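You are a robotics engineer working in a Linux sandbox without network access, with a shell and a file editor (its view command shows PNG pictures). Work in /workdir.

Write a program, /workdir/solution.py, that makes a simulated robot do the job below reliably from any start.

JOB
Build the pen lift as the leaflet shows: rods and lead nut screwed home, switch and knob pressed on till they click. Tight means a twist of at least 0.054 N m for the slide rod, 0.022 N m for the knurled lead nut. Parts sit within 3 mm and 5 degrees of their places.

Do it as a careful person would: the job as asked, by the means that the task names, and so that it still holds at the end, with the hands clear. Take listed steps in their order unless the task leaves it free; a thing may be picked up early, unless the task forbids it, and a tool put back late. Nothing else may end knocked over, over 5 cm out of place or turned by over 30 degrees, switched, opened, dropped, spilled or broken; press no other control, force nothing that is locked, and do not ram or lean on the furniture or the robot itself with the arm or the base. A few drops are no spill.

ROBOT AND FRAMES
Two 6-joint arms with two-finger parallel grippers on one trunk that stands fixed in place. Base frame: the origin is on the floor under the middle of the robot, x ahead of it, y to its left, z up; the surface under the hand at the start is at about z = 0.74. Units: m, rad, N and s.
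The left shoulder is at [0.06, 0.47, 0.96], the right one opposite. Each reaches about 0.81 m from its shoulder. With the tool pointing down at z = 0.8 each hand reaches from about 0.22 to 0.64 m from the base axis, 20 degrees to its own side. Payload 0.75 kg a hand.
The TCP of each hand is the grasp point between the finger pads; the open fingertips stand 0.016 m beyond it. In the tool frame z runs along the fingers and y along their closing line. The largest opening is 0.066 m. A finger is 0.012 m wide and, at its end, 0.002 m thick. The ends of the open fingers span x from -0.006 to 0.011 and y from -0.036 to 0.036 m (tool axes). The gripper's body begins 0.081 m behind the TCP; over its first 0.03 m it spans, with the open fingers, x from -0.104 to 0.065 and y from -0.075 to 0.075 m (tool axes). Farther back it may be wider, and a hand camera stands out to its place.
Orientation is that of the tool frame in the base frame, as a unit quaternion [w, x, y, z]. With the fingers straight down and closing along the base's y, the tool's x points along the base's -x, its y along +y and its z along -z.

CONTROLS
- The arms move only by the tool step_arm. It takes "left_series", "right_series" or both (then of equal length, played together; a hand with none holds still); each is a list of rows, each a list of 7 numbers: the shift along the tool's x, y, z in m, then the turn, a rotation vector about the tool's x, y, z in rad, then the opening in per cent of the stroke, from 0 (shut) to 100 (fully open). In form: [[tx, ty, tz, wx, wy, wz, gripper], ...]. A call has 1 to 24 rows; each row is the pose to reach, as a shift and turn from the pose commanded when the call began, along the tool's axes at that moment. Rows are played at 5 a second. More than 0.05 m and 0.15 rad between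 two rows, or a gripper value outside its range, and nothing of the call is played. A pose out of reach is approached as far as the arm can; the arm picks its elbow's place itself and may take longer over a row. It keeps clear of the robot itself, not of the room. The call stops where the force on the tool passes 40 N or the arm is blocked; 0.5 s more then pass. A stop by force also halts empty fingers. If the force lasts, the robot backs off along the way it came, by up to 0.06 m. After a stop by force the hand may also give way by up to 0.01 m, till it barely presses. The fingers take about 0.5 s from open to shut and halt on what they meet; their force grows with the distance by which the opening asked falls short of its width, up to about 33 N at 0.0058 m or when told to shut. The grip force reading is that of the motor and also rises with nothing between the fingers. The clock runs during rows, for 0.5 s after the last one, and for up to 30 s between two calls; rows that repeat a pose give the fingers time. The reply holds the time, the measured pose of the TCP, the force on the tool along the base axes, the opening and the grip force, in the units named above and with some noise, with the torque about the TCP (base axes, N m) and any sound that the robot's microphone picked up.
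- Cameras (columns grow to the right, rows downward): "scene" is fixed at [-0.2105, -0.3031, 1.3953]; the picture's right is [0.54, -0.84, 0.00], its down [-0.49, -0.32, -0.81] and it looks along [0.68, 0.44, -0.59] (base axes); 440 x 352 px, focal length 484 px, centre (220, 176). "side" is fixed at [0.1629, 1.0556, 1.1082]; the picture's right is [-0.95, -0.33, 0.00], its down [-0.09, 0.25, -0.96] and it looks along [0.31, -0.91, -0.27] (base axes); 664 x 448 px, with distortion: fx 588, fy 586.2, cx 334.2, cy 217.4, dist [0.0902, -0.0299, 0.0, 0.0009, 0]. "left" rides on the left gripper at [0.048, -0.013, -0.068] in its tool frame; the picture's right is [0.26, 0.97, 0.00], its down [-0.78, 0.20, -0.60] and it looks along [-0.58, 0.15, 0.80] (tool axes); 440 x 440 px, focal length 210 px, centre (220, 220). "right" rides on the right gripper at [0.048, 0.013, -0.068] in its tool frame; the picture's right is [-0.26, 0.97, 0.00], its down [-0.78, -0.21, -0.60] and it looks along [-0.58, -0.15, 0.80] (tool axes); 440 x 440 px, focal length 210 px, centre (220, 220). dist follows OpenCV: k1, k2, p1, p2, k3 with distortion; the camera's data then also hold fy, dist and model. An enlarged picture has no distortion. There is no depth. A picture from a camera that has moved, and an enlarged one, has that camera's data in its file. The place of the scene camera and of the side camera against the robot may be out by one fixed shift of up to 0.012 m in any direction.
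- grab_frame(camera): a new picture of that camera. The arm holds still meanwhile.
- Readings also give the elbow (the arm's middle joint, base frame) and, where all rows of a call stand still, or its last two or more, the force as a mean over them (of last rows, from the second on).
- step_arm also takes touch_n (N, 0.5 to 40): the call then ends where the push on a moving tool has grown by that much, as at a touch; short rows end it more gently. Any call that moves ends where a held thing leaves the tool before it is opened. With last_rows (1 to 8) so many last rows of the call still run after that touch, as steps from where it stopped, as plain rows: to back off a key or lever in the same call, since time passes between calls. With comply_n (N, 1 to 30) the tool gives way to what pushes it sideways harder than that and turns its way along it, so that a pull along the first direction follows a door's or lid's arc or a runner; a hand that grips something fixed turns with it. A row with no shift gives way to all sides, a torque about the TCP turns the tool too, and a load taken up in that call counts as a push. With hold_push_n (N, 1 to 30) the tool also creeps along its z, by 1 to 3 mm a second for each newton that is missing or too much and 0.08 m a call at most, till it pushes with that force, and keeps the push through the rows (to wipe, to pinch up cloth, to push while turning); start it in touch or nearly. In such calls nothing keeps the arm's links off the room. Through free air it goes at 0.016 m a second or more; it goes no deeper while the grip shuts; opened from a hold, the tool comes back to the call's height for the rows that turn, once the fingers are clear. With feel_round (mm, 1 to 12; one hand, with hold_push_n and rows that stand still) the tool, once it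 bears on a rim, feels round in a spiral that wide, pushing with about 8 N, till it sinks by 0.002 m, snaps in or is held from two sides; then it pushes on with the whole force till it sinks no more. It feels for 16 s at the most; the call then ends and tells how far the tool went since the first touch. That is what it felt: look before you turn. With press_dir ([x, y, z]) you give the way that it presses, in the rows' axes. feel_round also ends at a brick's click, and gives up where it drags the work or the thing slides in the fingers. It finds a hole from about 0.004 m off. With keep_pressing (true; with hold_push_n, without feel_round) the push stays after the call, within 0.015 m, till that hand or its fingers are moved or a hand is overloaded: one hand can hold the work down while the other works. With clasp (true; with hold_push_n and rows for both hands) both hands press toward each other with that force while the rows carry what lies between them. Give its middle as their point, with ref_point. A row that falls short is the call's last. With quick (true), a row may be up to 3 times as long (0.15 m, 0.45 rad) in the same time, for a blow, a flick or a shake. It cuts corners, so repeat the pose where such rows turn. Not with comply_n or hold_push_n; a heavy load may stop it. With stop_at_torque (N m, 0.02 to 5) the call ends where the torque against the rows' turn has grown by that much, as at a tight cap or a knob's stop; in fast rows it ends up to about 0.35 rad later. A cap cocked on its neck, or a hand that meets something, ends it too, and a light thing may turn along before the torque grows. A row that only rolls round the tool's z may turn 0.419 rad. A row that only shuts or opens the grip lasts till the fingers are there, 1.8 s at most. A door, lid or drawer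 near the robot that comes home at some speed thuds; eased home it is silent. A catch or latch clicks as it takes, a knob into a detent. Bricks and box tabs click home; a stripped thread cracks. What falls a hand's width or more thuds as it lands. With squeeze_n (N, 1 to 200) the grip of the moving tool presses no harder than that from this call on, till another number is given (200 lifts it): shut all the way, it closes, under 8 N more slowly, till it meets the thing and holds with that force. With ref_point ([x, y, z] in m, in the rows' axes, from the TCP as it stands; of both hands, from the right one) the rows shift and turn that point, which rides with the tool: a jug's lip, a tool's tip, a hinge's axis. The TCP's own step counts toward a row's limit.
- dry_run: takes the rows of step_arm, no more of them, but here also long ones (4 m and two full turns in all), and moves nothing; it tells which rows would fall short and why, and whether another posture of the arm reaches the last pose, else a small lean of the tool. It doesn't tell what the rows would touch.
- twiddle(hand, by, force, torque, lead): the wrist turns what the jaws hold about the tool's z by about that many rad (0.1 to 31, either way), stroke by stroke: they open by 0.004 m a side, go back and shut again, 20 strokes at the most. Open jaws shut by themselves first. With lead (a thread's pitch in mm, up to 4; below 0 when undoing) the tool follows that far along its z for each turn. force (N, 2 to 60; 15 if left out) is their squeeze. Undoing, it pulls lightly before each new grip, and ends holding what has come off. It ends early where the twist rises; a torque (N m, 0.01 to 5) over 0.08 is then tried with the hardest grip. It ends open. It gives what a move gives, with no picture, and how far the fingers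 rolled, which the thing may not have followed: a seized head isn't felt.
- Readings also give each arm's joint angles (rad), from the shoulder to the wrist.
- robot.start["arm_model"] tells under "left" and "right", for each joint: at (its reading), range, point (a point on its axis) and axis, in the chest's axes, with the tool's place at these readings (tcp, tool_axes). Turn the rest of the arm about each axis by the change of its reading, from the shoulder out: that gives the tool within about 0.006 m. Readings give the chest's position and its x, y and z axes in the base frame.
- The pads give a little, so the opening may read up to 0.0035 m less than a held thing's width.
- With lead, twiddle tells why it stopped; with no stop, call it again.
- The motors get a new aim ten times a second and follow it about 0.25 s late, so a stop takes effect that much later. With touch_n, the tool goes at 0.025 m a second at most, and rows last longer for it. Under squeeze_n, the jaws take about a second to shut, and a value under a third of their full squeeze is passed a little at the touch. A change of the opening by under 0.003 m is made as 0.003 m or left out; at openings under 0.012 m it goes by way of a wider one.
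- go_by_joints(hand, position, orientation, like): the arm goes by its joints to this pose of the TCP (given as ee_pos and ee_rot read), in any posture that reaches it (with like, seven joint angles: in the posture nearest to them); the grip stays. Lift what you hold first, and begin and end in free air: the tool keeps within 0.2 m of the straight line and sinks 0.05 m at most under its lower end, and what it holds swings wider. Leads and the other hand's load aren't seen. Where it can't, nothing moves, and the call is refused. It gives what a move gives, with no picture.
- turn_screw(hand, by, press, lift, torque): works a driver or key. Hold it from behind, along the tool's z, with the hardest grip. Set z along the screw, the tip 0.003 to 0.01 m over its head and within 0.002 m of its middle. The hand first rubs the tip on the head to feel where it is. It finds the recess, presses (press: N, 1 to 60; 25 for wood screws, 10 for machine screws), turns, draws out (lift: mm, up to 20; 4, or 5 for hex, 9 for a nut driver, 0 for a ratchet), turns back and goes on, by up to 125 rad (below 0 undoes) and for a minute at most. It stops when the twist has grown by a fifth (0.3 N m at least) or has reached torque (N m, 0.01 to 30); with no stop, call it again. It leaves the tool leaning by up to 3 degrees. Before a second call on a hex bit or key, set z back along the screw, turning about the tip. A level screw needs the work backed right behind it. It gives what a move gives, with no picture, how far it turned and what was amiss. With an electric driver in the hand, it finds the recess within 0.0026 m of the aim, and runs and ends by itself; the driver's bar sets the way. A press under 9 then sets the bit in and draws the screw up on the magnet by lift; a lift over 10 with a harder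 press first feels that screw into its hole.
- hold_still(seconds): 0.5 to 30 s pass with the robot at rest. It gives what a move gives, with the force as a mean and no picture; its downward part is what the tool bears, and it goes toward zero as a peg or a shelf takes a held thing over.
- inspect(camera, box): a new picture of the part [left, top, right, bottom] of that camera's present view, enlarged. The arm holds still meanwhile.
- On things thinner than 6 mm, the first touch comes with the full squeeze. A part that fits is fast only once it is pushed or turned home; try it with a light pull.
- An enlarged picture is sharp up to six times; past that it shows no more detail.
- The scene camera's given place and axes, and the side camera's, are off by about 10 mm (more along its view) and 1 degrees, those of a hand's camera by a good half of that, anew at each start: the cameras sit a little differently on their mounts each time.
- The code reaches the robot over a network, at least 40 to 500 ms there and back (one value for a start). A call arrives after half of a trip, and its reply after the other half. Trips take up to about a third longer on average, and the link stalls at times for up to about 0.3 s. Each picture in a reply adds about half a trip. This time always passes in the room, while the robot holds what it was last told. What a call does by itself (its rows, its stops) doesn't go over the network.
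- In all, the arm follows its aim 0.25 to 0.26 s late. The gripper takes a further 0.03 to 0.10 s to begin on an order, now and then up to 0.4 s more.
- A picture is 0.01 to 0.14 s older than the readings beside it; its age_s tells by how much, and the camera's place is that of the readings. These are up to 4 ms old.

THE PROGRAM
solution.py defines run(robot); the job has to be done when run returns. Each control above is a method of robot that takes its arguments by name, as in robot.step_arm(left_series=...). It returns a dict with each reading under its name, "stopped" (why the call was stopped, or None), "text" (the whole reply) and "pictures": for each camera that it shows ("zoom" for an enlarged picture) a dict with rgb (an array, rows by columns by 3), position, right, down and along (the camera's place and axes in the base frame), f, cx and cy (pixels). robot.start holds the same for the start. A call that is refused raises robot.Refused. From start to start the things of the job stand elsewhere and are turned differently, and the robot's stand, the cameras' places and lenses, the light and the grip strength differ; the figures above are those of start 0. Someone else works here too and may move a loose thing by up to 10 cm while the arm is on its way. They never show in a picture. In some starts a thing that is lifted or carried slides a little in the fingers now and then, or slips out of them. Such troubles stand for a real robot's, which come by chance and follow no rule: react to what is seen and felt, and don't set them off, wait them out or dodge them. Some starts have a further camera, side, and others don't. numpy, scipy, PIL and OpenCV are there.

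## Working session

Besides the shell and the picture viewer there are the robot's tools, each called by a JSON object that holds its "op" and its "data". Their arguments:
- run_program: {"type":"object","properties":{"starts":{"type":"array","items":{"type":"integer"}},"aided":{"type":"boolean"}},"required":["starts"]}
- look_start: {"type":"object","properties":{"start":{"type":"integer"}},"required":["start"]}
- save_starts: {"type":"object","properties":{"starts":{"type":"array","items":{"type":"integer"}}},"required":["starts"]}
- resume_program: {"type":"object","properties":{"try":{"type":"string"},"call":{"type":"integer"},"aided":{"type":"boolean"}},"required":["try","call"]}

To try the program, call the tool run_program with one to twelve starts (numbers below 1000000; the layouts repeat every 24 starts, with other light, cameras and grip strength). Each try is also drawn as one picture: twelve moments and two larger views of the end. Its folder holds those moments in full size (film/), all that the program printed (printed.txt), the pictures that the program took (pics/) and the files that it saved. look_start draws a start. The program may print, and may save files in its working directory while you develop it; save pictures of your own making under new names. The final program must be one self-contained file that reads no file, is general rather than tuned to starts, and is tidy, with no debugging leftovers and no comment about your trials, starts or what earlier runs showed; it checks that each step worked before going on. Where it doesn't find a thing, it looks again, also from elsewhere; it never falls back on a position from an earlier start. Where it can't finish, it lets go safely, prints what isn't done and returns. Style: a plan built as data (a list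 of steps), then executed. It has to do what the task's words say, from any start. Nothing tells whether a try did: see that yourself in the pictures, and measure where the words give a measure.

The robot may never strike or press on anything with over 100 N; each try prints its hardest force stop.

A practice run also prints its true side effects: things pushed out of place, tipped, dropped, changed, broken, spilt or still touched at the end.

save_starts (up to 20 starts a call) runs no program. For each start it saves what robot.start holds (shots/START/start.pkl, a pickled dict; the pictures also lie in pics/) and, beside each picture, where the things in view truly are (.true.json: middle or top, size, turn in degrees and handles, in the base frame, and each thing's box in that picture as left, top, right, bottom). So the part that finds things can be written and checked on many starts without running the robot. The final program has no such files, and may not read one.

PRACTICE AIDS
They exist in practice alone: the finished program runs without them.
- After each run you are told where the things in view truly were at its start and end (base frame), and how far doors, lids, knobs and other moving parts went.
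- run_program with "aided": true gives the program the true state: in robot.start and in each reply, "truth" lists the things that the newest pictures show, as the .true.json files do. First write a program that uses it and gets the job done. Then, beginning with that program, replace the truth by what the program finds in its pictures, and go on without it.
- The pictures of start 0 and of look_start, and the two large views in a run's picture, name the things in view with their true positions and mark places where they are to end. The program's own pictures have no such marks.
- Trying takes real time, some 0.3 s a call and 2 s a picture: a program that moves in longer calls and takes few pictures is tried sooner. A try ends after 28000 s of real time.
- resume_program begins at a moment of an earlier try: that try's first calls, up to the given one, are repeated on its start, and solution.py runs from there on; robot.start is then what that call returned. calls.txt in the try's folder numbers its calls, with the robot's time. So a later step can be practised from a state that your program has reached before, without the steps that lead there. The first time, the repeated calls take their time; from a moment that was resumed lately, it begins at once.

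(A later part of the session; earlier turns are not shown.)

```bash
cd /workdir; cat src/e_parts.py src/f_survey.py
```

```text
# ---------------------------------------------------------------- the things of the job (sizes in mm)

BOARD_TOP = 9 * MM
ROD_X, ROD_Y = 52.0, 10.0
SEAT_X, PEN_Y = 26.3, -42.0
HOLDERS = {"slide rod": [(70.5, 76), (5, 76)], "pen": [(72, 12)]}


def board_shape():
    return Shape(6.0).block(-109.8, 109.8, -109.8, 109.8, 0, 9, corner=2)


def holder_board_shape():
    shape = board_shape()
    for at in HOLDERS["slide rod"]:
        shape.drum(11.35, 9, 44.4, at)
    return shape.drum(12, 9, 51.5, HOLDERS["pen"][0]).drum(4.5, 9, 17, (-75, 8)).drum(4.5, 9, 17, (-15, 8))


def peg_board_shape():
    shape = board_shape().solid(-75, -67, -82, -42, 9, 15.5).solid(-5, 3, -82, -42, 9, 15.5)
    for x, y, top in ((-78, 77, 16), (-20, 77, 16), (36, 77, 13), (-78, 20, 13), (-20, 20, 13), (36, 20, 14),
                      (76, -62, 13)):
        shape.drum(4.7, 9, top, (x, y), rims=())
    return shape


def leaflet_shape():
    return Shape(8.0).oblong(-210, 210, 0, 300, 0).solid(-212, 212, -2, 302, -60, 0)


def base_shape():
    shape = Shape(3.0).oblong(-84.7, 84.7, -54.7, 54.7, 13.8, 2).oblong(-85, 85, -55, 55, 0, 2)
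    shape.solid(-84.8, 84.8, -54.8, 54.8, 0, 13.8)
    for x in (-ROD_X, ROD_X):
        shape.drum(10.6, 13.8, 30, (x, ROD_Y)).ring(4.45, 30, (x, ROD_Y))
    shape.block(-25.6, 25.6, ROD_Y - 25.6, ROD_Y + 25.6, 13.8, 21.4, 1)
    return shape.oblong(-21.5, 21.5, ROD_Y - 21.5, ROD_Y + 21.5, 21.4, 1)


def motor_shape():
    shape = Shape().oblong(-21, 21, -21, 21, 0, 4).oblong(-21, 21, -21, 21, 38, 4)
    shape.solid(-21, 21, -17, 17, 0, 38).solid(-17, 17, -21, 21, 0, 38)
    for x, y in ((1, 1), (1, -1), (-1, 1), (-1, -1)):
        shape.line([21 * x, 17 * y, 38], [17 * x, 21 * y, 38]).ring(1.6, 38, (15.6 * x, 15.6 * y), 8)
        shape.line([21 * x, 17 * y, 0], [21 * x, 17 * y, 38]).line([17 * x, 21 * y, 0], [17 * x, 21 * y, 38])
    return shape.drum(11, 38, 40, rims=(1,)).drum(4, 40, 104, rims=()).drum(3, 104, 153.5, rims=(1,))


def rod_shape():
    shape = Shape().drum(3, 0, 8, rims=(0,)).drum(4.97, 8, 112)
    return shape.drum(3.4, 112, 121.3, rims=(1,)).ring(1.9, 123)


def pen_shape():
    shape = Shape().drum(1, 0, 12, rims=()).drum(5.5, 12, 66, rims=(0,))
    return shape.drum(7.85, 66, 69).drum(5.5, 69, 108, rims=(1,))


def carriage_shape():
    shape = Shape(2.5).block(-70, 70, -15, 15, 0, 16, 2).solid(-11.9, 11.9, -55.9, -14, 0, 16.2)
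    for z in (0, 16.2):
        shape.line([-10, -55.9, z], [10, -55.9, z])
        for x in (-11.9, 11.9):
            shape.line([x, -54, z], [x, -16, z])
    shape.ring(9.85, 16, (-ROD_X, 0)).ring(9.85, 16, (ROD_X, 0)).ring(4.7, 16).ring(5.8, 16.2, (0, PEN_Y))
    return shape.oblong(SEAT_X - 7.7, SEAT_X + 7.7, -12.4, 12.4, 19.3)


def bridge_shape():
    shape = Shape(2.5).block(-65, 65, -13.9, 13.9, 0, 12, 2).ring(9.9, 12, least=60).ring(4, 0)
    for z in (0, 12):
        shape.ring(3.8, z, (-ROD_X, 0)).ring(3.8, z, (ROD_X, 0))
    return shape


def switch_shape():
    shape = Shape(1.2).block(-6, 6, -9.9, 9.9, 0, 14.9, 0.5).drum(2.2, 14.9, 18.4)
    for x, y in ((1, 1), (1, -1), (-1, 1), (-1, -1)):
        shape.line([6 * x, 9.9 * y, 0], [6 * x, 9.9 * y, 14.9])
    return shape


def tube(r, height, *rings):
    shape = Shape(1.2).drum(r, 0, height)
    for ring in rings:
        shape.ring(ring, 0).ring(ring, height)
    return shape


class Kind:
    """A kind of part. It looks the same `folds` times a turn (0: round), and also upside down if it `flips`.

    Each pinch is the point between the fingertips, the heading of the closing line and the width there.
    """

    def __init__(self, name, shape, pinches, folds=0, flips=False, weight=0.2):
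        self.name, self.shape, self.folds, self.flips, self.weight = name, shape, folds, flips, weight
        self.pinches = [(np.array(point) * MM, heading(a), width * MM) for point, a, width in pinches]
        self.middle = shape.bounds.mean(0)
        self.radius = norm(np.ptp(shape.bounds, axis=0)) / 2
        self.height = shape.bounds[1, 2]


def all_round(width, *heights):
    return [((0, 0, z), a, width) for z in heights for a in np.arange(12) * np.pi / 12]


MOTOR = Kind("motor", motor_shape(), all_round(8, 82), folds=1, weight=2.0)
ROD = Kind("slide rod", rod_shape(), all_round(10, 94))
SLEEVE = Kind("stop sleeve", tube(9, 34, 5.4), all_round(18, 20), flips=True)
CARRIAGE = Kind("carriage", carriage_shape(), [((x, 0, 6), np.pi / 2, 30) for x in (-22, 22)], folds=1)
BUSH = Kind("linear bearing", tube(9.5, 29, 8.0), all_round(19, 18), flips=True)
NUT = Kind("lead nut", Shape(1.2).drum(10.9, 0, 11).drum(6.2, 11, 16).ring(4.3, 16).ring(4.3, 0), all_round(21.8, 5))
SWITCH = Kind("switch", switch_shape(), [((0, 0, 7), np.pi / 2, 19.8), ((0, 0, 7), 0, 12)], folds=2)
BUMPER = Kind("bumper", tube(11, 10, 6.5), all_round(22, 4), flips=True)
BRIDGE = Kind("bridge", bridge_shape(), [((x, 0, 4), np.pi / 2, 27.8) for x in (0, -15, 15)], folds=2)
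BEARING = Kind("red bearing", tube(9.5, 8, 8.03, 5.32, 3.85), all_round(19, 3), flips=True)
KNOB = Kind("knob", Shape(1.2).drum(13.2, 0, 15.5).drum(12, 15.5, 17, rims=(1,)).ring(3.6, 0), all_round(26.4, 5))
PEN = Kind("pen", pen_shape(), all_round(11, 90))
WEIGHT = Kind("weight", tube(12.5, 15, 6.5), all_round(25, 5), flips=True)
BASE = Kind("base", base_shape(), [], folds=1)


# ---------------------------------------------------------------- calibration on the boards

def upright(x, y, z, yaw):
    return frame([x, y, z], turn(EZ * yaw))


def yaw_of(pose):
    return float(np.arctan2(pose[1, 0], pose[0, 0]))


def table_grid(cell, z):
    x, y = np.meshgrid(np.arange(0.16, 0.86, cell), np.arange(-0.6, 0.86, cell), indexing="ij")
    return np.stack([x, y, np.full_like(x, z)], -1)


def votes(views, images, points):
    """The mean of per-view images at these points, and how many views show each point."""
    total, count = 0.0, 0.0
    for view, image in zip(views, images):
        uv = view.project(points)
        shown = view.shows(uv) & (unit(points - view.pose[:3, 3])[..., 2] < -0.5)
        total, count = total + shown[..., None] * view.sample(uv, image), count + shown
    return total / np.maximum(count, 1)[..., None], count


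def wooden(view):
    r, g, b = np.moveaxis(view.smooth + 3, -1, 0)
    return ((r > g) & (r < 1.55 * g) & (b < 0.92 * g) & (b > 0.42 * g) & (g > 45)).astype(np.float32)


def find_boards(views, z):
    """Rough poses of the two wooden boards, the left one first."""
    cell = 8 * MM
    points = table_grid(cell, z + BOARD_TOP)
    wood = votes(views, [wooden(view) for view in views], points)[0][..., 0].astype(np.float32)
    around = (np.indices((45, 45)).transpose(1, 2, 0) - 22) * cell
    yaws, scores = np.radians(np.arange(-135, -45, 3)), []
    for yaw in yaws:
        out = np.abs(around @ turn(EZ * yaw)[:2, :2]).max(2)
        inside, rim = out < 0.11, (out > 0.11) & (out < 0.135)
        scores.append(cv2.filter2D(wood, -1, (inside / inside.sum() - rim / rim.sum()).astype(np.float32)))
    best, boards = np.max(scores, 0) * (np.abs(points[..., 1] - 0.15) < 0.55), []
    for _ in range(2):
        at = np.unravel_index(best.argmax(), best.shape)
        boards.append(upright(*points[at][:2], z, yaws[np.argmax(scores, 0)[at]]))
        best[np.linalg.norm(points - points[at], axis=2) < 0.2] = 0
    return sorted(boards, key=lambda pose: -pose[1, 3])


def rough_sightings(views, shape, poses):
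    """Fits of the boards' outlines to the wood-coloured areas, for arms that are not calibrated yet."""
    sightings = []
    for view in views:
        plain = view.seen_from(view.pose)
        plain.smooth = cv2.GaussianBlur(np.dstack([cv2.medianBlur(wooden(view), 5) * 100] * 3), (0, 0), 1.2)
        edges = EdgeMap(plain, 0.33, 0.2 * view.f)
        for index, pose in enumerate(poses):
            turned = [pose @ frame(R=turn(EZ * yaw)) for yaw in (-0.06, 0, 0.06)]
            start = max((edges.slide(shape, guess) for guess in turned), key=lambda found: found[0])[1]
            fit = Fit([plain], shape, pose, spread(30, 3), start, 8 * MM)
            if fit.count > 50 and fit.support > 0.35:
                sightings.append((view, index, fit))
    return sightings


def calibrate(arms, sightings, poses, looseness=1.0):
    """Joint offsets, table height and landmark poses that make all sightings of the landmarks agree."""
    own_error = np.diag(spread(0.7 * looseness, 0.12 * looseness) ** 2)
    rows = []
    for view, index, fit in sightings:
        H = fit.information / (4 * looseness ** 2)
        values, vectors = np.linalg.eigh(H @ np.linalg.inv(np.eye(6) + own_error @ H))
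        rows.append((view, index, inv(view.pose) @ fit.pose, apply(inv(fit.pose), fit.pivot),
                     (vectors * np.sqrt(np.maximum(values, 0))).T))

    def unpack(x):
        mounts = [nudged(arm.mount, np.r_[0, 0, 0, tip, 0], PADS) for arm, tip in zip(arms, x[12:16].reshape(2, 2))]
        return x[:12].reshape(2, 6), mounts, [upright(a, b, x[16], yaw) for a, b, yaw in x[17:].reshape(-1, 3)]

    def misses(x):
        offsets, mounts, marks = unpack(x)
        out = []
        for view, index, in_camera, pivot, weight in rows:
            a = arms.index(view.arm)
            seen = view.arm.kin.forward(view.q + offsets[a]) @ mounts[a] @ in_camera
            skew = seen[:3, :3] @ marks[index][:3, :3].T
            out.append(weight @ np.r_[apply(seen, pivot) - apply(marks[index], pivot),
                                      (skew - skew.T)[[2, 0, 1], [1, 2, 0]] / 2])
        return np.array(out)

    x = np.r_[arms[0].offsets, arms[1].offsets, np.zeros(4), poses[0][2, 3],
              np.ravel([[*T[:2, 3], yaw_of(T)] for T in poses])]
    expected = np.r_[np.zeros(16), TABLE, x[17:]]
    doubt = np.r_[np.full(12, 0.05), np.full(4, 0.004), 0.002, np.full(len(x) - 17, 0.1)]
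    for _ in range(12):
        miss = misses(x)
        slopes = np.stack([(misses(x + 1e-5 * e) - miss) / 1e-5 for e in np.eye(len(x))], -1)
        step = np.zeros(len(x))
        for _ in range(8):
            size = np.linalg.norm(miss + slopes @ step, axis=1, keepdims=True)
            trust = 1 / np.sqrt(1 + (size / max(2.5, np.median(size))) ** 2)
            step = -np.linalg.lstsq(np.vstack([(trust[..., None] * slopes).reshape(-1, len(x)), np.diag(1 / doubt)]),
                                    np.r_[(trust * miss).ravel(), (x - expected) / doubt], rcond=None)[0]
        x = x + step
        if np.abs(step).max() < 3e-4:
            break
    (arms[0].offsets, arms[1].offsets), (arms[0].mount, arms[1].mount), marks = unpack(x)
    return marks, float(np.median(size))
```

```bash
cd /workdir; cat src/g_bench.py src/h_plan.py src/i_grasp.py
```

```text
# ---------------------------------------------------------------- what stands where, and free ways between it

class Thing:
    """A part: loose on the table, in a hand (`hold`, tool frame) or fitted (`seat`, the base's frame)."""

    def __init__(self, kind, pose):
        self.kind, self.pose = kind, pose
        self.hold = self.seat = None

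    @property
    def middle(self):
        return apply(self.pose, self.kind.middle)


def balls_at(pose, balls):
    return np.c_[apply(pose, balls[:, :3]), balls[:, 3] if balls.shape[1] > 3 else np.zeros(len(balls))]


def arm_balls(arm, q, width, thin=1):
    """Balls that cover the hand and the forearm."""
    T, points, _ = arm.kin.chain(q + arm.offsets)
    forearm = np.c_[np.linspace(points[2], points[3], 7), np.full(7, 0.05)]
    return np.vstack([balls_at(T, hand_cloud(round(width / MM))[::-thin]), forearm])


class Bench:
    CELL = 5 * MM

    def __init__(self):
        self.level = TABLE
        self.bare = None
        self.fixtures = []
        self.things = []
        self.base = None

    def move_base(self, pose):
        self.base.pose = pose
        for thing in self.fitted():
            thing.pose = pose @ thing.seat

    def fitted(self, kind=None):
        return [t for t in self.things if t.seat is not None and kind in (None, t.kind)]

    def loose(self, kind=None):
        return [t for t in self.things if t.seat is None and t.hold is None and kind in (None, t.kind)]

    def solids(self, *skip):
        return self.fixtures + [(t.kind.shape, t.pose) for t in self.things if t.hold is None and t not in skip]

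    def gaps(self, balls, *skip, far=0.03, table=True):
        """How far each ball is from the nearest obstacle, up to `far`."""
        gaps = np.minimum(balls[:, 2] - balls[:, 3] - self.level if table else np.full(len(balls), far), far)
        index = np.flatnonzero(balls[:, 2] < self.level + 0.35)
        points, reach = balls[index, :3], balls[index, 3] + far
        for shape, pose in self.solids(*skip):
            low, high = shape.bounds
            middle, half = apply(pose, (low + high) / 2), np.abs(pose[:3, :3]) @ (high - low) / 2
            near = np.flatnonzero(np.abs(points[:, 1] - middle[1]) < half[1] + reach)
            near = near[(np.abs(points[near] - middle) - half).max(1) < reach[near]]
            if len(near):
                distance = shape.distance(apply(inv(pose), points[near])) - reach[near] + far
                gaps[index[near]] = np.minimum(gaps[index[near]], distance)
        return gaps

    def spots(self, *skip):
        """Level places on the mat and the boards, with the free radius round each."""
        grid, found = table_grid(self.CELL, self.level), []
        edges = [np.abs(apply(inv(pose), grid)[..., :2]).max(2) for _, pose in self.fixtures[:2]]
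        skins = np.vstack([apply(pose, shape.skin) for shape, pose in self.solids(*skip)])
        for free, height in ((self.bare & (np.min(edges, 0) > 0.11), 0), (np.min(edges, 0) < 0.11, BOARD_TOP)):
            cells = (skins[skins[:, 2] > self.level + height + 2 * MM] - grid[0, 0])[:, :2] / self.CELL
            free[tuple(np.clip(np.round(cells), 0, np.array(free.shape) - 1).astype(int).T)] = False
            radius = (ndimage.distance_transform_edt(free) - 0.5) * self.CELL
            found.append(np.dstack([grid + EZ * height, radius])[::2, ::2].reshape(-1, 4))
        found = np.vstack(found)
        return found[found[:, 3] > 0.015]

    def room(self, arm, poses, width, *skip):
        """The hand's least clearance over these tool poses; None if the arm can't reach one of them."""
        path = [arm.joints_for(pose) for pose in poses]
        if any(q is None for q in path) or np.ptp(path, axis=0).max() > 2:
            return None
        return self.gaps(np.vstack([arm_balls(arm, q, width) for q in path]), *skip, far=0.015).min()

    def route(self, arm, goal, load=None):
        """Joint readings that lead to a tool pose, over whatever stands in the way."""
        ends = arm.q, arm.joints_for(goal)
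        if ends[1] is None:
            raise Trouble(f"the {arm.hand} arm can't reach there")
        best = None
        for height in (0, 0.09, 0.14, 0.19, 0.24, 0.29, 0.34):
            vias = [raised(arm, pose, self.level + height) for pose in (arm.pose, goal)]
            corners = [ends[0], *[q for q in vias if q is not None], ends[1]]
            path = np.vstack([np.linspace(a, b, 2 + int(joint_way(b - a) / 0.015))
                              for a, b in zip(corners, corners[1:])])
            balls = [arm_balls(arm, q, arm.width, 3) for q in path]
            if load:
                balls = [np.vstack([b, balls_at(arm.pose_at(q) @ load.hold, load.kind.shape.skin)])
                         for b, q in zip(balls, path)]
            gaps = self.gaps(np.vstack(balls)).reshape(len(path), -1).min(1)
            way = np.r_[0, np.cumsum([joint_way(step) for step in np.diff(path, axis=0)])]
            wanted = np.minimum(0.022, np.minimum(gaps[0] + 0.08 * way, gaps[-1] + 0.08 * (way[-1] - way)) - 2 * MM)
            lack = max((wanted - gaps).max(), 0)
            if best is None or lack < best[0] - MM:
                best = lack, gaps.min() - min(gaps[0], gaps[-1], 6 * MM), corners
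            if lack < MM:
                break
        if best[1] < -3 * MM:
            raise Trouble(f"the {arm.hand} arm has no free way")
        return [q for via in best[2][1:-1] for q in (via, via)] + [ends[1]]


def joint_way(step):
    """About how far the hand's corners travel when the joints make this step."""
    return norm(step * [0.5, 0.45, 0.35, 0.15, 0.2, 0.08])


def raised(arm, pose, z):
    """Joint readings for a tool pose lifted to a height, and drawn in as far as that takes."""
    if z < pose[2, 3] + 0.01:
        return None
    inward = unit((arm.kin.shoulder - pose[:3, 3]) * [1, 1, 0])
    tries = (arm.joints_for(shifted(pose, EZ * (z - pose[2, 3]) + inward * d), 0.975) for d in np.arange(0, 0.2, 0.01))
    return next((q for q in tries if q is not None), None)


# ---------------------------------------------------------------- the plan

class Step:
    """One part's way into the pen lift. Heights are those of its underside over the table, in mm.

    It goes on or into the part `guide`, whose top it meets at the first of the `entries`; the others are
    further heights at which it may catch. `finish` is how it is made fast, `pitch` how far the hand may lean
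    (degrees), and `fall` how far it may slide down by itself after the fingers have opened.
    """

    def __init__(self, number, kind, x, y, z, guide, entries, finish="release", pitch=30, fall=0, lead=0, squeeze=35):
        self.number, self.kind, self.guide, self.finish = number, kind, guide, finish
        self.seat = frame(np.array([x, ROD_Y + y, z]) * MM)
        self.entries = (np.array(entries) - z) * MM
        self.pitch, self.fall, self.lead, self.squeeze = np.radians(pitch), fall * MM, lead * MM, squeeze


PLAN = [
    Step(2, MOTOR, 0, 0, 14, BASE, [21.4]),
    Step(3, ROD, ROD_X, 0, 22, BASE, [28.5], "screw", pitch=0, lead=1),
    Step(3, ROD, -ROD_X, 0, 22, BASE, [28.5], "screw", pitch=0, lead=1),
    Step(4, SLEEVE, ROD_X, 0, 30, ROD, [145, 134], fall=35),
    Step(4, SLEEVE, -ROD_X, 0, 30, ROD, [145, 134], fall=35),
    Step(5, CARRIAGE, 0, 0, 64, MOTOR, [168, 145, 134, 118], fall=20),
    Step(6, BUSH, ROD_X, 0, 68, ROD, [145, 134, 80]),
    Step(6, BUSH, -ROD_X, 0, 68, ROD, [145, 134, 80]),
    Step(7, NUT, 0, 0, 80, MOTOR, [168, 118, 87.5], "screw", pitch=0, lead=1.25, squeeze=15),
    Step(7, SWITCH, SEAT_X, 0, 80, CARRIAGE, [83.5], "press", pitch=10),
    Step(8, BUMPER, ROD_X, 0, 97, ROD, [145, 134], fall=5),
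    Step(8, BUMPER, -ROD_X, 0, 97, ROD, [145, 134], fall=5),
    Step(9, BRIDGE, 0, 0, 134, MOTOR, [168, 145], pitch=20),
    Step(10, BEARING, 0, 0, 141, MOTOR, [168, 146], pitch=20, fall=6),
    Step(11, KNOB, 0, 0, 156, MOTOR, [168], "press", pitch=10),
    Step(12, PEN, 0, PEN_Y, 14, CARRIAGE, [80, 68]),
    Step(13, WEIGHT, 0, PEN_Y, 83, PEN, [122], fall=20),
]


# ---------------------------------------------------------------- choosing grasps

PITCHES = np.radians([0, 10, -10, 20, -20, 30, -30, 38, -38, 45, -45, 55, -55])
HOVER = 35 * MM
RELAY = 3.0


def tilt_of(pose):
    return float(np.arccos(np.clip(pose[2, 2], -1, 1)))


def plainest(kind, pose):
    """Of the poses that look alike, the one with the top highest and, for a round part, a level y axis."""
    if kind.flips and pose[2, 2] < 0:
        pose = pose @ frame(EZ * kind.height, turn(EX * np.pi))
    if kind.folds == 0:
        pose = pose @ frame(R=turn(EZ * np.arctan2(pose[2, 1], pose[2, 0])))
    return pose


def awkwardness(arm, pose):
    """Grows as the arm gets near its full stretch or the ends of its joints."""
    q = arm.joints_for(pose, 0.997)
    stretch = norm(pose[:3, 3] - pose[:3, 2] * arm.kin.hand - arm.kin.shoulder) / (arm.kin.upper + arm.kin.fore)
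    return max(stretch - 0.94, 0) / 0.04 + max(0.5 - q[4], 0) * 3 + 0.2 * abs(q[3]) + max(abs(q[5]) - 2.6, 0) * 3


def tightness(room):
    return max(8 * MM - room, 0) ** 2 / (4 * MM) ** 2


class Grasp:
    """A way to take a part where it lies: the tool's pose, and the part's pose in the tool frame."""

    def __init__(self, arm, thing, pose, width, cost):
        self.arm, self.thing, self.pose, self.width, self.cost = arm, thing, pose, width, cost
        self.hold = inv(pose) @ thing.pose
        self.opening = None
        self.up = unit(EZ - pose[:3, 1] * pose[2, 1])
        self.over = apply(thing.pose, thing.kind.shape.skin)[:, 2].max() - apply(pose, PADS)[2]

    @property
    def hover(self):
        return shifted(self.pose, self.up * max(HOVER, self.over + 18 * MM))

    def is_free(self, bench, *skip):
        """Settles how far the fingers open; False if they have no room."""
        way = [blend(self.pose, self.hover, s) for s in (0, 0.25, 0.6, 1)]
        for gap in (8 * MM, 5 * MM, 3 * MM):
            room = bench.room(self.arm, way, self.width + 2 * gap, *skip)
            if room is None:
                return False
            if room > 0.4 * MM:
                rooms = [bench.room(self.arm, [shifted(self.pose, EZ * 5 * MM)], width, self.thing, *skip)
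                         for width in (self.width, self.width + 2 * gap)]
                if None not in rooms and min(rooms) > (2.5 if gap > 4 * MM else 1) * MM:
                    self.opening = self.width + 2 * gap
                    self.cost += tightness(min(*rooms, gap + 2 * MM))
                    return True
        return False


def grasps_of(arm, thing):
    """All grasps of a part that the arm can reach, the easiest first."""
    found = []
    for point, closing, width in thing.kind.pinches:
        y = thing.pose[:3, :3] @ closing
        if abs(y[2]) > 0.5:
            continue
        z = unit(y * y[2] - EZ)
        tips = apply(thing.pose, point) - EZ * 1.5 * MM * np.sin(tilt_of(thing.pose)) ** 2
        for side in (1, -1):
            for pitch in PITCHES:
                R = np.c_[side * np.cross(y, z), side * y, z] @ turn(EY * pitch)
                pose = frame(tips - R @ PADS + EZ * 3 * MM * abs(np.sin(pitch)) * (point[2] < 5 * MM), R)
                if arm.joints_for(pose) is not None:
                    found.append(Grasp(arm, thing, pose, width, 2 * abs(pitch) + 4 * abs(y[2]) + awkwardness(arm, pose)))
    return sorted(found, key=lambda grasp: grasp.cost)


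def lean_of(hold):
    """How far the hand leans when the part in it is upright."""
    return float(np.arccos(np.clip(-hold[2, 2], -1, 1)))


def way_in(bench, arm, step, hold, width):
    """The best turn of a held part for a step: cost, the part's pose on the base, height of release. Or None."""
    if lean_of(hold) > step.pitch + np.radians(4):
        return None
    best, count = None, step.kind.folds or 16
    for k in range(count):
        seat = step.seat @ frame(R=turn(EZ * 2 * np.pi * k / count))
        home = bench.base.pose @ seat @ inv(hold)
        top = shifted(home, EZ * (step.entries[0] + 12 * MM))
        if arm.joints_for(top) is None:
            continue
        for fall in np.linspace(0, step.fall, 1 + int(np.ceil(step.fall / 0.007))):
            low = shifted(home, EZ * (fall + 3 * MM))
            room = bench.room(arm, [low, blend(low, top, 0.5), top], width + 8 * MM)
            if room is not None and room > 2.5 * MM:
                cost = tightness(room) + awkwardness(arm, top) + fall / 0.02 + 0.3 * abs(seat[0, :3] @ hold[0, :3])
                if best is None or cost < best[0]:
                    best = cost, seat, fall
                if room > 8 * MM:
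                    break
    return best


def landing(kind, hold):
    """A held part's pose at rest over the origin: upright if the hand can lean that far, else lying. Or None."""
    back = -hold[2, :3]
    side = unit(np.cross(hold[1, :3], EZ))
    side = (np.round(side) if kind.folds else side) * np.sign(side @ back)
    for up in (EZ, side):
        if up @ back > np.cos(np.radians(60)):
            R = swing(up, EZ)
            return frame(-R @ kind.middle * [1, 1, 0] - EZ * (kind.shape.skin @ R[2]).min(), R)
    return None


def resting_places(bench, thing, rest, fitter):
    """Places to set a part down, with a cost that is low where the fitting arm can take it up well."""
    kind = thing.kind
    if kind.name in HOLDERS and rest[2, 2] > 0.9:
        places = apply(bench.fixtures[0][1], [[x * MM, y * MM, BOARD_TOP] for x, y in HOLDERS[kind.name]])
        return [(0.0, p) for p in places if bench.gaps(np.r_[p + EZ * 0.07, 0][None], thing)[0] > 0.01]
    spots = bench.spots(thing)
    spare = spots[:, 3] - np.linalg.norm(apply(rest, kind.shape.skin)[:, :2], axis=1).max() * (0.6 if kind.radius > 0.06 else 1)
    reach = np.linalg.norm(spots[:, :2] - fitter.kin.shoulder[:2], axis=1)
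    from_base = np.linalg.norm(spots[:, :2] - bench.base.pose[:2, 3], axis=1)
    cost = (np.maximum(0.025 - spare, 0) / 0.012 + np.maximum(np.abs(reach - 0.43) - 0.1, 0) ** 2 / 0.04 ** 2
            + np.maximum(0.15 - from_base, 0) / 0.03 + np.linalg.norm(spots[:, :3] - thing.middle, axis=1))
    return [(cost[i], spots[i, :3]) for i in np.argsort(cost) if spare[i] > 6 * MM and cost[i] < 40]


def way_down(bench, arm, thing, hold, width, fitter):
    """The best way to set a held part down: cost and the part's pose there. Or None."""
    rest = landing(thing.kind, hold)
    if rest is None:
        return None
    tool = rest @ inv(hold)
    turns = [frame(R=turn(EZ * a)) for a in np.arange(12) * np.pi / 6]
    wrists = np.array([apply(T @ tool, -EZ * arm.kin.hand) for T in turns]) + EZ * HOVER - arm.kin.shoulder
    skin = thing.kind.shape.skin[apply(rest, thing.kind.shape.skin)[:, 2] > 5 * MM]
    best, tried = None, []
    for cost, place in resting_places(bench, thing, rest, fitter):
        if len(tried) > 25 or best and cost > best[0]:
            break
        within = np.linalg.norm(wrists + place, axis=1) < 0.975 * (arm.kin.upper + arm.kin.fore)
        if not within.any() or any(norm(place - other) < 0.015 for other in tried):
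            continue
        tried.append(place)
        for index in np.flatnonzero(within):
            pose = shifted(turns[index] @ rest, place)
            low = pose @ inv(hold)
            top = shifted(low, EZ * HOVER)
            if arm.joints_for(top) is None or best and cost + awkwardness(arm, top) > best[0]:
                continue
            room = bench.room(arm, [shifted(low, EZ * 7 * MM), top], width + 10 * MM, thing)
            clear = thing.kind.name in HOLDERS or bench.gaps(balls_at(pose, skin), thing).min() > 4.5 * MM
            if room is not None and room > 4 * MM and clear:
                total = cost + awkwardness(arm, top) + tightness(room)
                best = (total, pose) if best is None or total < best[0] else best
    return best and (best[0] + RELAY * (1 if rest[2, 2] > 0.9 else 3), best[1])


def best_grasp(bench, arms, things, step=None, *skip):
    """The grasp that brings one of these parts nearest to being fitted; without a step, to being set aside."""
    best, least = None, np.inf
    grasps = [grasp for thing in things for arm in arms for grasp in grasps_of(arm, thing)]

    def is_direct(grasp):
        return step is not None and grasp.arm is arms[0] and lean_of(grasp.hold) < step.pitch + np.radians(2)

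    def at_least(grasp):
        return grasp.cost + RELAY * (0 if is_direct(grasp) else 1 if lean_of(grasp.hold) < np.radians(60) else 3)

    ways = {}
    for grasp in sorted(grasps, key=at_least):
        if at_least(grasp) > least - 0.2:
            break
        alike = grasp.hold[:3, 2:] if grasp.thing.kind.folds == 0 else grasp.hold[:3]
        key = grasp.arm, grasp.thing, (np.round(alike, 2) + 0.0).tobytes()
        if grasp.cost + ways.get(key, 0) > least - 0.2 or not grasp.is_free(bench, *skip):
            continue
        if key not in ways:
            way = (is_direct(grasp) and way_in(bench, grasp.arm, step, grasp.hold, grasp.width)
                   or way_down(bench, grasp.arm, grasp.thing, grasp.hold, grasp.width, arms[0]))
            ways[key] = way[0] if way else np.inf
        if grasp.cost + ways[key] < least:
            best, least = grasp, grasp.cost + ways[key]
    return best
```

```bash
cd /workdir; cat src/k_build.py exp/rec.py exp/aid.py exp/e13.py
```

```text
# ---------------------------------------------------------------- the work itself

class Builder:
    def __init__(self, robot):
        self.robot = robot
        self.left, self.right = self.arms = [Arm(robot, "left"), Arm(robot, "right")]
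        self.bench = Bench()

    def park(self, arm):
        place = frame([0.3, 1.2 * arm.kin.shoulder[1], 1.03], tool_axes(np.pi))
        if norm(arm.pose[:3, 3] - place[:3, 3]) > 0.05:
            self.move(arm, place)

    def move(self, arm, goal):
        if not arm.aim_known:
            arm.restate_aim()
        arm.follow(self.bench.route(arm, goal, arm.load))

    def travel(self, arm, goal):
        self.park(self.right if arm is self.left else self.left)
        self.move(arm, goal)

    def screens(self, arm, thing, *skip):
        """What may hide a thing from an arm's camera."""
        near = [(shape, pose) for shape, pose in self.bench.solids(thing, *skip)
                if norm(pose[:2, 3] - thing.pose[:2, 3]) < 0.2]
        if arm.load and arm.load is not thing:
            near.append((arm.load.kind.shape, arm.pose @ arm.load.hold))
        return near

    def pick(self, grasp):
        arm, thing = grasp.arm, grasp.thing
        arm.opening = grasp.opening
        self.travel(arm, grasp.hover)
        pinch = apply(inv(grasp.hold), PADS)
        view = arm.look(thing.middle, min(thing.kind.radius + 10 * MM, 0.07))
        fit = best_fit([view], thing.kind.shape, [thing.pose], spread(4, 0.5, 3 if thing.kind.folds else 0.01, 0.5),
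                       screens=self.screens(arm, thing))
        show("hover " + thing.kind.name, view, thing.kind.shape, fit, thing.pose)  #D
        if fit.support < 0.3:
            raise Trouble(f"the {thing.kind.name} is not where it was")
        thing.pose = fit.pose
        grasp.pose = thing.pose @ inv(grasp.hold)
        arm.glide(shifted(grasp.pose, grasp.up * (grasp.over + 6 * MM)))
        miss = arm.settle(grasp.pose, within=0.8 * MM, tries=3)
        arm.grip(0)
        log("gripped", miss / MM, arm.width / MM, arm.reply[arm.hand + "_finger_force"])  #D
        if abs(arm.width + 1.5 * MM - grasp.width) > 3.5 * MM:
            raise Trouble(f"the {thing.kind.name} is not between the fingers")
        arm.load, thing.hold = thing, inv(arm.pose) @ thing.pose
        thing.hold[1, 3] -= apply(thing.hold, pinch)[1]
        lift = 55 * MM if thing.kind in (ROD, PEN) else HOVER
        arm.glide(shifted(arm.pose, EZ * lift), step=6 * MM)
        self.check_hold(arm)

    def check_hold(self, arm):
        """Measures how the part sits in the fingers."""
        thing = arm.load
        view = arm.look_at(apply(arm.pose @ thing.hold, thing.kind.shape.skin), 6 * MM).seen_from(arm.mount)
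        guesses = [nudged(thing.hold, np.r_[0, 0, 0, 0, a, 0], PADS) for a in (0, -0.06, 0.06, -0.15, 0.15)]
        doubt = np.r_[np.array([3, 0.15, 3]) * MM, np.radians([1, 5, 2 if thing.kind.folds else 0.5])]
        fit = best_fit([view], thing.kind.shape, guesses, doubt, 4 * MM, pivot=apply(inv(thing.hold), PADS), cell=0.5 * MM)
        show("held " + thing.kind.name, view, thing.kind.shape, fit, thing.hold)  #D
        thing.hold = fit.pose

    def sighting_pose(self, arm, entry, target):
        """A pose near the entry from which the camera sees the target past the held part."""
        ring = target + 9 * MM * np.array([heading(a) for a in np.arange(8) * np.pi / 4])
        best = None
        for d, a in [(d, a) for d in (0.015, 0.03, 0.045) for a in np.arange(12) * np.pi / 6]:
            pose = shifted(entry, d * heading(a) + EZ * 14 * MM)
            if arm.joints_for(pose) is None:
                continue
            held, lens = pose @ arm.load.hold, arm.lens(pose)
            hidden = arm.load.kind.shape.hides(apply(inv(held), lens.pose[:3, 3]), apply(inv(held), ring), MM)
            room = min(self.bench.room(arm, [pose], arm.width),
                       self.bench.gaps(balls_at(held, arm.load.kind.shape.skin)).min() - 3 * MM)
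            cost = (10 * np.mean(hidden | ~lens.shows(lens.project(ring), 20)) + 3 * tightness(room) + d / 0.03
                    + 2 * angle_between(lens.pose[:3, 3] - target, EZ))
            if best is None or cost < best[0]:
                best = cost, pose
        return best[1]

    def insert(self, step):
        arm, bench = self.left, self.bench
        thing = arm.load
        way = way_in(bench, arm, step, thing.hold, arm.width)
        if way is None:
            raise Trouble(f"the {thing.kind.name} can't go in as it is held")
        _, seat, fall = way
        place = bench.base.pose @ seat
        entry = shifted(place @ inv(thing.hold), EZ * step.entries[0])
        self.travel(arm, self.sighting_pose(arm, entry, place[:3, 3] + EZ * step.entries[0]))
        view = arm.look_at(apply(bench.base.pose, BASE.shape.points), 8 * MM)
        fit = best_fit([view], BASE.shape, [bench.base.pose], spread(4, 0.01, 2, 0.5), screens=self.screens(arm, bench.base), cell=MM)
        show("base", view, BASE.shape, fit, bench.base.pose)  #D
        bench.move_base(fit.pose)
        place = bench.base.pose @ seat
        target = place[:3, 3] + EZ * step.entries[0]
        guide = min(bench.fitted(step.guide), key=lambda t: norm(t.pose[:2, 3] - target[:2]))
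        view = arm.look(target, 35 * MM if step.kind is MOTOR else 16 * MM)
        local = apply(inv(guide.pose), target)
        fit = best_fit([view], guide.kind.shape.near(local, 40 * MM if step.kind is MOTOR else 20 * MM), [guide.pose], spread(2, 0.01, 0.3, 0.05), 3 * MM, self.screens(arm, guide), local, cell=0.35 * MM)
        show("guide " + guide.kind.name, view, guide.kind.shape, fit, guide.pose)  #D
        place = shifted(place, apply(fit.pose, local) - target)
        self.check_hold(arm)
        home = place @ inv(thing.hold)
        self.home, self.fall, self.place = home, fall, place  #D
        self.slide_in(arm, home, step, fall)
        getattr(self, step.finish)(arm, home, step)
        thing.hold, thing.seat, arm.load = None, seat, None
        bench.move_base(bench.base.pose)
        self.withdraw(arm, 0.045)
        for view in (arm.look(thing.middle, thing.kind.radius + 15 * MM),):  #D
            fit = best_fit([view], thing.kind.shape, [thing.pose], spread(0.7, 0.5, 2, 4), screens=self.screens(arm, thing))  #D
            show("placed " + thing.kind.name, view, thing.kind.shape, fit, thing.pose)  #D

    def slide_in(self, arm, home, step, fall):
        tip = arm.load.hold[:3, 3]

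        def offset():
            return apply(arm.pose, tip) - apply(home, tip)

        for entry in step.entries:
            if entry < fall:
                break
            if offset()[2] > entry + 6 * MM:
                miss = arm.settle(shifted(home, EZ * (entry + 4 * MM)), tip, 0.7 * MM, 4 * (entry == step.entries[0]))
                log("over entry", entry / MM, miss / MM)  #D
            arm.glide(shifted(home, EZ * (entry - 1.5 * MM)), False, 2 * MM, push=2.0)
            log("entered", (offset() - EZ * entry) / MM)  #D
            if step.finish != "release" and entry == step.entries[-1]:
                return
            for radius in (2.5 * MM, 4 * MM):
                if offset()[2] < entry - 2.5 * MM:
                    break
                self.wiggle(arm, shifted(home, EZ * (offset()[2] - MM)), radius)
                log("wiggled", (offset() - EZ * entry) / MM)  #D
                self.check_hold(arm)  #D
            if offset()[2] > entry - 2.5 * MM:
                raise Trouble(f"the {step.kind.name} does not go on")
        if step.finish == "release":
            arm.glide(shifted(home, EZ * fall), False, 5 * MM, push=0.0 if fall else 2.0)
        log("down", offset() / MM, fall / MM)  #D

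    def wiggle(self, arm, centre, radius):
        spiral = [shifted(centre, radius * s * heading(18 * s)) for s in np.linspace(0.1, 1, 19)]
        arm.follow([arm.joints_for(pose, 0.997) for pose in spiral + [centre]], False, arm.push)

    def release(self, arm, home, step):
        arm.grip(arm.width + 9 * MM)

    def withdraw(self, arm, height):
        if not arm.aim_known:
            arm.restate_aim()
        poses = (shifted(arm.pose, EZ * h) for h in np.linspace(height, 0.005, 9))
        arm.glide(next(pose for pose in poses if arm.joints_for(pose, 0.993) is not None))

    def put_down(self, arm):
        thing = arm.load
        way = way_down(self.bench, arm, thing, thing.hold, arm.width, self.left)
        if way is None:
            raise Trouble(f"there is no place to set the {thing.kind.name} down")
        log("put down", way[0], way[1][:3, 3] / MM)  #D
        self.travel(arm, shifted(way[1] @ inv(thing.hold), EZ * (0.05 if thing.kind.name in HOLDERS else 0.02)))
        self.check_hold(arm)
        arm.glide(way[1] @ inv(thing.hold), False, 5 * MM, push=1.0)
        thing.pose = shifted(way[1], ((arm.pose @ thing.hold)[:3, 3] - way[1][:3, 3]) * [1, 1, 0])
        arm.grip(arm.width + 12 * MM)
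        thing.hold = arm.load = None
        self.withdraw(arm, HOVER)

    def screw(self, arm, home, step):
        thing = arm.load
        place, angle = home @ thing.hold, arm.joints_for(home, 0.997)[5]
        height = (arm.pose @ thing.hold)[2, 3] - place[2, 3]

        def pose_at(roll, h):
            return place @ frame(EZ * h, turn(-EZ * arm.kin.side * (roll - angle))) @ inv(thing.hold)

        def sweep(roll, h, push=0.0, **options):
            n = 1 + int(abs(roll - arm.q[5]) / 0.35)
            rows = np.linspace([arm.q[5], height], [roll, h], n + 1)[1:]
            arm.follow([arm.joints_for(pose_at(*row), 0.997) for row in rows], False, push, quick=True, **options)

        def free_roll(end, h, width):
            rolls = np.linspace(arm.q[5], end, 2 + int(abs(end - arm.q[5]) / 0.12))
            for last, roll in zip(rolls, rolls[1:]):
                if (self.bench.room(arm, [pose_at(roll, h + 4 * MM)], width) or -1) < -1.5 * MM:
                    return last
            return end

        def resistance(steps):
            torques = []
            for _ in range(steps):
                arm.follow([arm.joints_for(pose_at(arm.q[5] + 0.12 * arm.kin.side, height), 0.997)], False)
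                torques.append(arm.reply[arm.hand + "_torque"][2])
            log("torques", torques)  #D
            return np.mean(torques[-3:])

        limit, width, total = 2.9 * arm.kin.side, arm.width, 0
        for _ in range(22):
            roll = free_roll(limit, max(height - step.lead, 0), arm.width)
            wanted = height - step.lead * abs(roll - arm.q[5]) / (2 * np.pi)
            start = arm.q[5]
            log("stroke", arm.q[5], roll)  #D
            sweep(roll, max(wanted, min(height, 0)), arm.push)
            before, height = height, max(wanted, min(height, 0))
            log("turned", ((arm.pose @ thing.hold)[:3, 3] - place[:3, 3]) / MM, arm.q[5], arm.reply["left_torque"])  #D
            arm.grip(width + 7 * MM)
            sweep(free_roll(-limit, height, arm.width), height)
            guess = place @ frame(EZ * height)
            view = arm.look_at(apply(guess, thing.kind.shape.skin), 10 * MM)
            fit = best_fit([view], thing.kind.shape, [guess], spread(0.7, 0.3, 0.01, 8), 8 * MM)
            show("screwed", view, thing.kind.shape, fit, guess); told(thing.kind.name, 'base')  #D
            if abs(fit.pose[2, 3] - guess[2, 3]) > MM:
                arm.glide(pose_at(arm.q[5], fit.pose[2, 3] - place[2, 3]))
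            height = fit.pose[2, 3] - place[2, 3]
            log("part height", height / MM)  #D
            arm.grip(0, squeeze_n=step.squeeze)
            total += abs(roll - start)
            if total > 44:
                twist = resistance(5)
                arm.grip(width + 7 * MM, squeeze_n=200)
                twist -= resistance(3)
                log("twist", twist)  #D
                return
        raise Trouble(f"the {thing.kind.name} does not come tight")

    def press(self, arm, home, step):
        thing = arm.load
        tip, place = thing.hold[:3, 3], home @ thing.hold

        def see():
            view = arm.look_at(apply(place, thing.kind.shape.skin), 10 * MM)
            fit = best_fit([view], thing.kind.shape, [place], spread(0.5, 1, 1, 8), 8 * MM)
            show("seen", view, thing.kind.shape, fit, place); peek(self, place[:3, 3], 0.03)

        self.wiggle(arm, shifted(home, EZ * ((apply(arm.pose, tip) - apply(home, tip))[2] - MM)), 2.5 * MM)
        log("wiggled", (apply(arm.pose, tip) - apply(home, tip)) / MM)
        for push in (2, 3, 4):
            height = (apply(arm.pose, tip) - apply(home, tip))[2]
            arm.glide(shifted(home, EZ * (height - MM)), False, push=push)
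            log("pressed", push, (apply(arm.pose, tip) - apply(home, tip)) / MM, arm.reply["left_ft_force"])  #D
        height = (apply(arm.pose, tip) - apply(home, tip))[2]
        arm.glide(shifted(home, EZ * height), False)
        arm.grip(arm.width + 9 * MM)
        self.withdraw(arm, 0.02)
        see()
        y = arm.pose[:3, 1] if thing.kind is KNOB else place[:3, 1] * np.sign(place[:3, 1] @ arm.pose[:3, 1] + 1e-9)
        y = unit(y * [1, 1, 0]); R = np.c_[np.cross(y, -EZ), y, -EZ]
        top = frame(place[:3, 3] + EZ * (14.9 if thing.kind is SWITCH else 17) * MM - R @ PADS, R)
        arm.grip(9.5 * MM)
        arm.settle(shifted(top, EZ * (height + 4 * MM)), within=0.8 * MM)
        for push in (3, 6, 9, 12, 15, 18, 21, 24, 27):
            arm.glide(shifted(top, EZ * (height - 0.5 * MM)), False, 2 * MM, push=push)
            log("top", push, (apply(arm.pose, PADS) - apply(top, PADS)) / MM, arm.reply["left_ft_force"], (arm.q - arm.aim) * 1e3)  #D
            if "click" in arm.reply["text"]:
                break
        arm.glide(shifted(top, EZ * 15 * MM), False, 3 * MM)
        arm.grip(0.04)
        see()

import pickle, os, traceback
np.set_printoptions(precision=1,suppress=True,linewidth=200)
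REC=None
class Rec:
    """dev only: logs every call and reply"""
    def __init__(s, robot):
        global REC; REC=s
        s.r=robot; s.start=robot.start; s.Refused=robot.Refused; s.tag=''; s.n=0; s.clock=0; s.last=robot.start; s.truth=[]
        s.f=open('calls.pkl','wb'); pickle.dump(('start','',{},robot.start),s.f); s.log=open('log.txt','w'); os.makedirs('dbg',exist_ok=True)
    def __getattr__(s,name):
        def call(**kw):
            r=getattr(s.r,name)(**kw); s.n+=1; s.last=r; s.clock=r.get('clock',s.clock); s.truth=r.get('truth') or s.truth
            q=dict(r); q['pictures']={k:dict(p,rgb=cv2.imencode('.jpg',np.asarray(p['rgb'])[:,:,::-1],[cv2.IMWRITE_JPEG_QUALITY,97,cv2.IMWRITE_JPEG_SAMPLING_FACTOR,cv2.IMWRITE_JPEG_SAMPLING_FACTOR_444])[1]) for k,p in (r.get('pictures') or {}).items()}
            pickle.dump((name,s.tag,kw,q),s.f); s.f.flush()
            extra={k:v for k,v in r.items() if not k.startswith(('left_','right_','chest','left joints','right joints','stopped in','stops so far')) and k not in('text','clock','truth','pictures','arm_model') and v}
            if extra: log('   **',name,extra)
            return r
        return call
def log(*a):
    t=' '.join('%.2f'%x if isinstance(x,(float,np.floating)) else str(x) for x in a)
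    if REC is None: print(t)
    else: REC.log.write('%d %ds %s\n'%(REC.n,REC.clock,t)); REC.log.flush()
def show(tag,view,shape,fit,guess):
    loc=apply(inv(fit.pose),fit.pivot) if hasattr(fit,'pivot') else np.zeros(3)
    log(tag,'sup %.2f n %d'%(fit.support,fit.count),(apply(fit.pose,loc)-apply(guess,loc))/MM,np.degrees(turn_vector(fit.pose[:3,:3]@guess[:3,:3].T)))
    im=view.rgb[:,:,::-1].copy()
    for u in visible_edges(view,shape,fit.pose)[2]: cv2.circle(im,tuple((u*16).astype(int).tolist()),8,(255,0,255),-1,cv2.LINE_AA,4)
    if REC: cv2.imwrite('dbg/%04d_%s.jpg'%(REC.n,tag.replace(' ','_')),im)
    else: SHOWN.append((tag,im))
SHOWN=[]; TOLD={}
KINDS={k.name:k for k in list(globals().values()) if isinstance(k,Kind)}
def state_of(B):
    b=B.bench
    return dict(arms=[{k:v for k,v in a.__dict__.items() if isinstance(v,(np.ndarray,float,int,bool,np.bool_))}|dict(load=b.things.index(a.load) if a.load else None) for a in B.arms],
        things=[(t.kind.name,{k:v for k,v in t.__dict__.items() if k!='kind'}) for t in b.things],fix=[p for s,p in b.fixtures],start=B.robot.start,
        bench={k:v for k,v in b.__dict__.items() if isinstance(v,(np.ndarray,float))},extra={k:v for k,v in B.__dict__.items() if isinstance(v,(np.ndarray,float))})
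def save(B,name):
    pickle.dump(state_of(B),open('state_%s.pkl'%name,'wb')); log('SAVED',name,'at call',REC.n)
def restore(robot,path):
    S=pickle.load(open(path,'rb')); now=robot.start; robot.start=S['start']; B=Builder(robot); b=B.bench; b.__dict__.update(S['bench']); B.__dict__.update(S['extra'])
    b.fixtures=list(zip([holder_board_shape(),peg_board_shape(),leaflet_shape()],S['fix']))
    for n,d in S['things']:
        t=Thing(KINDS[n],None); t.__dict__.update(d); b.things.append(t)
    b.base=b.fitted(BASE)[0]
    for a,d in zip(B.arms,S['arms']):
        a.__dict__.update(d); a.load=None if d['load'] is None else b.things[d['load']]; a.whole_width=None
        if now and 'left_ee_pos' in now: a.take(now)
    return B
def told(*names):
    for t in REC.truth:
        if any(n in t['name'] for n in names) and TOLD.get((t['name'],*t['centre']))!=t['yaw']:
            TOLD[(t['name'],*t['centre'])]=t['yaw']; log('   true',t['name'],t['centre'],t['yaw'],'tilt',t['tilt'],t['foot_top_z'])
def peek(B,point,r=0.06,cams=('scene','side')):
    for c in cams:
        p=B.robot.start['pictures'].get(c)
        if not p: continue
        v=View(p,picture_pose(p)); u=v.project(point); h=max(r*v.f/v.depth(point),30)
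        box=[int(max(0,u[0]-h)),int(max(0,u[1]-h)),int(min(v.size[0],u[0]+h)),int(min(v.size[1],u[1]+h))]
        cv2.imwrite('dbg/%04d_%s.jpg'%(REC.n+1,c),np.asarray(REC.inspect(camera=c,box=box)['pictures']['zoom']['rgb'])[:,:,::-1])
def fail():
    log(' | '.join(l.strip() for l in traceback.format_exc().split('\n') if l.strip() and not l.startswith('    ')).replace('File "solution.py", ',''))

NAMES={'pen lift base':BASE,'lead screw motor':MOTOR,'pen carriage':CARRIAGE,'stop sleeve':SLEEVE,'linear bearing':BUSH,'rubber bumper':BUMPER,'top bridge':BRIDGE,
 'red-sealed bearing':BEARING,'plotter pen':PEN,'copper pen weight':WEIGHT,'slide rod':ROD,'knurled lead nut':NUT}
def things_of(tr,level):
    out=[]
    for t in tr:
        k=NAMES[t['name']]; T=upright(*t['centre'][:2],t['foot_top_z'][0]-.74+level,np.radians(t['yaw']))
        if k is CARRIAGE: T=T@frame([0,.0205,0])
        out.append(Thing(k,T)); out[-1].t=t
    return out
def aided_builder(robot):
    """dev: calibration from the stored survey, things from the truth"""
    import sys; sys.path.insert(0,'/workdir/tools'); from lay import truth
    s=int(os.getcwd().split('start')[-1])%24; off,P,mounts=pickle.load(open('/workdir/view/cal.pkl','rb'))[s]
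    B=Builder(robot); b=B.bench
    for a,o,m in zip(B.arms,off,mounts): a.offsets,a.mount=o,m
    b.level=P[0][2,3]; b.fixtures=[(holder_board_shape(),P[0]),(peg_board_shape(),P[1])]
    b.base=Thing(BASE,P[2]); b.base.seat=np.eye(4); b.things=[b.base]+[t for t in things_of(truth(s),b.level) if t.kind is not BASE]
    g=table_grid(b.CELL,0); b.bare=(g[...,0]>.26)&(g[...,0]<.58)&(abs(g[...,1])<.4)
    return B
def direct(B,st):
    opts=[]
    for th in B.bench.loose(st.kind):
        th.pose=plainest(th.kind,th.pose)
        for g in grasps_of(B.left,th):
            if lean_of(g.hold)<st.pitch+.07 and g.is_free(B.bench) and way_in(B.bench,B.left,st,g.hold,g.width): opts.append(g); break
    return min(opts,key=lambda g:g.cost)
def do_step(B,st):
    for k in range(3):
        T=B.bench.loose(st.kind); t0=time.process_time()
        for th in T: th.pose=plainest(th.kind,th.pose)
        g=best_grasp(B.bench,B.arms,T,st); log('== grasp',st.kind.name,g.arm.hand,'cost',g.cost,'lean',np.degrees(lean_of(g.hold)),'cpu',time.process_time()-t0)
        try: B.pick(g)
        except Trouble as e:
            if 'where it was' not in str(e): raise
            B.robot.grab_frame(camera=g.arm.hand)
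            new=[t for t in things_of(REC.truth,B.bench.level) if t.kind is st.kind and all(norm(t.middle-o.middle)>.012 for o in B.bench.things)]
            g.thing.pose=new[0].pose if new else g.thing.pose; log('refound',len(new)); continue
        if g.arm is B.left and way_in(B.bench,B.left,st,g.thing.hold,g.arm.width): return B.insert(st)
        B.put_down(g.arm)
FROM=("024_start0",8)
def run(robot):
    robot=Rec(robot); B=restore(robot,'/workdir/runs/%s/state_%d.pkl'%FROM)
    for i in range(FROM[1],len(PLAN)):
        try:
            st=PLAN[i]; do_step(B,st); peek(B,apply(B.bench.base.pose,[0,0,.11]),.08,('side',)); told(st.kind.name.split()[-1],'base'); save(B,i+1)
        except Exception:
            fail(); peek(B,apply(B.bench.base.pose,[0,0,.11]),.08); told(st.kind.name.split()[-1],'base'); save(B,'f%d'%i)
            try:
                for a in B.arms:
                    if a.pose[2,3]<1:
                        a.grip(a.width+10*MM)
                        if a.load: a.load.hold,a.load.seat=None,st.seat; a.load=None; B.bench.move_base(B.bench.base.pose)
                        B.withdraw(a,.06)
            except Exception: fail()
```

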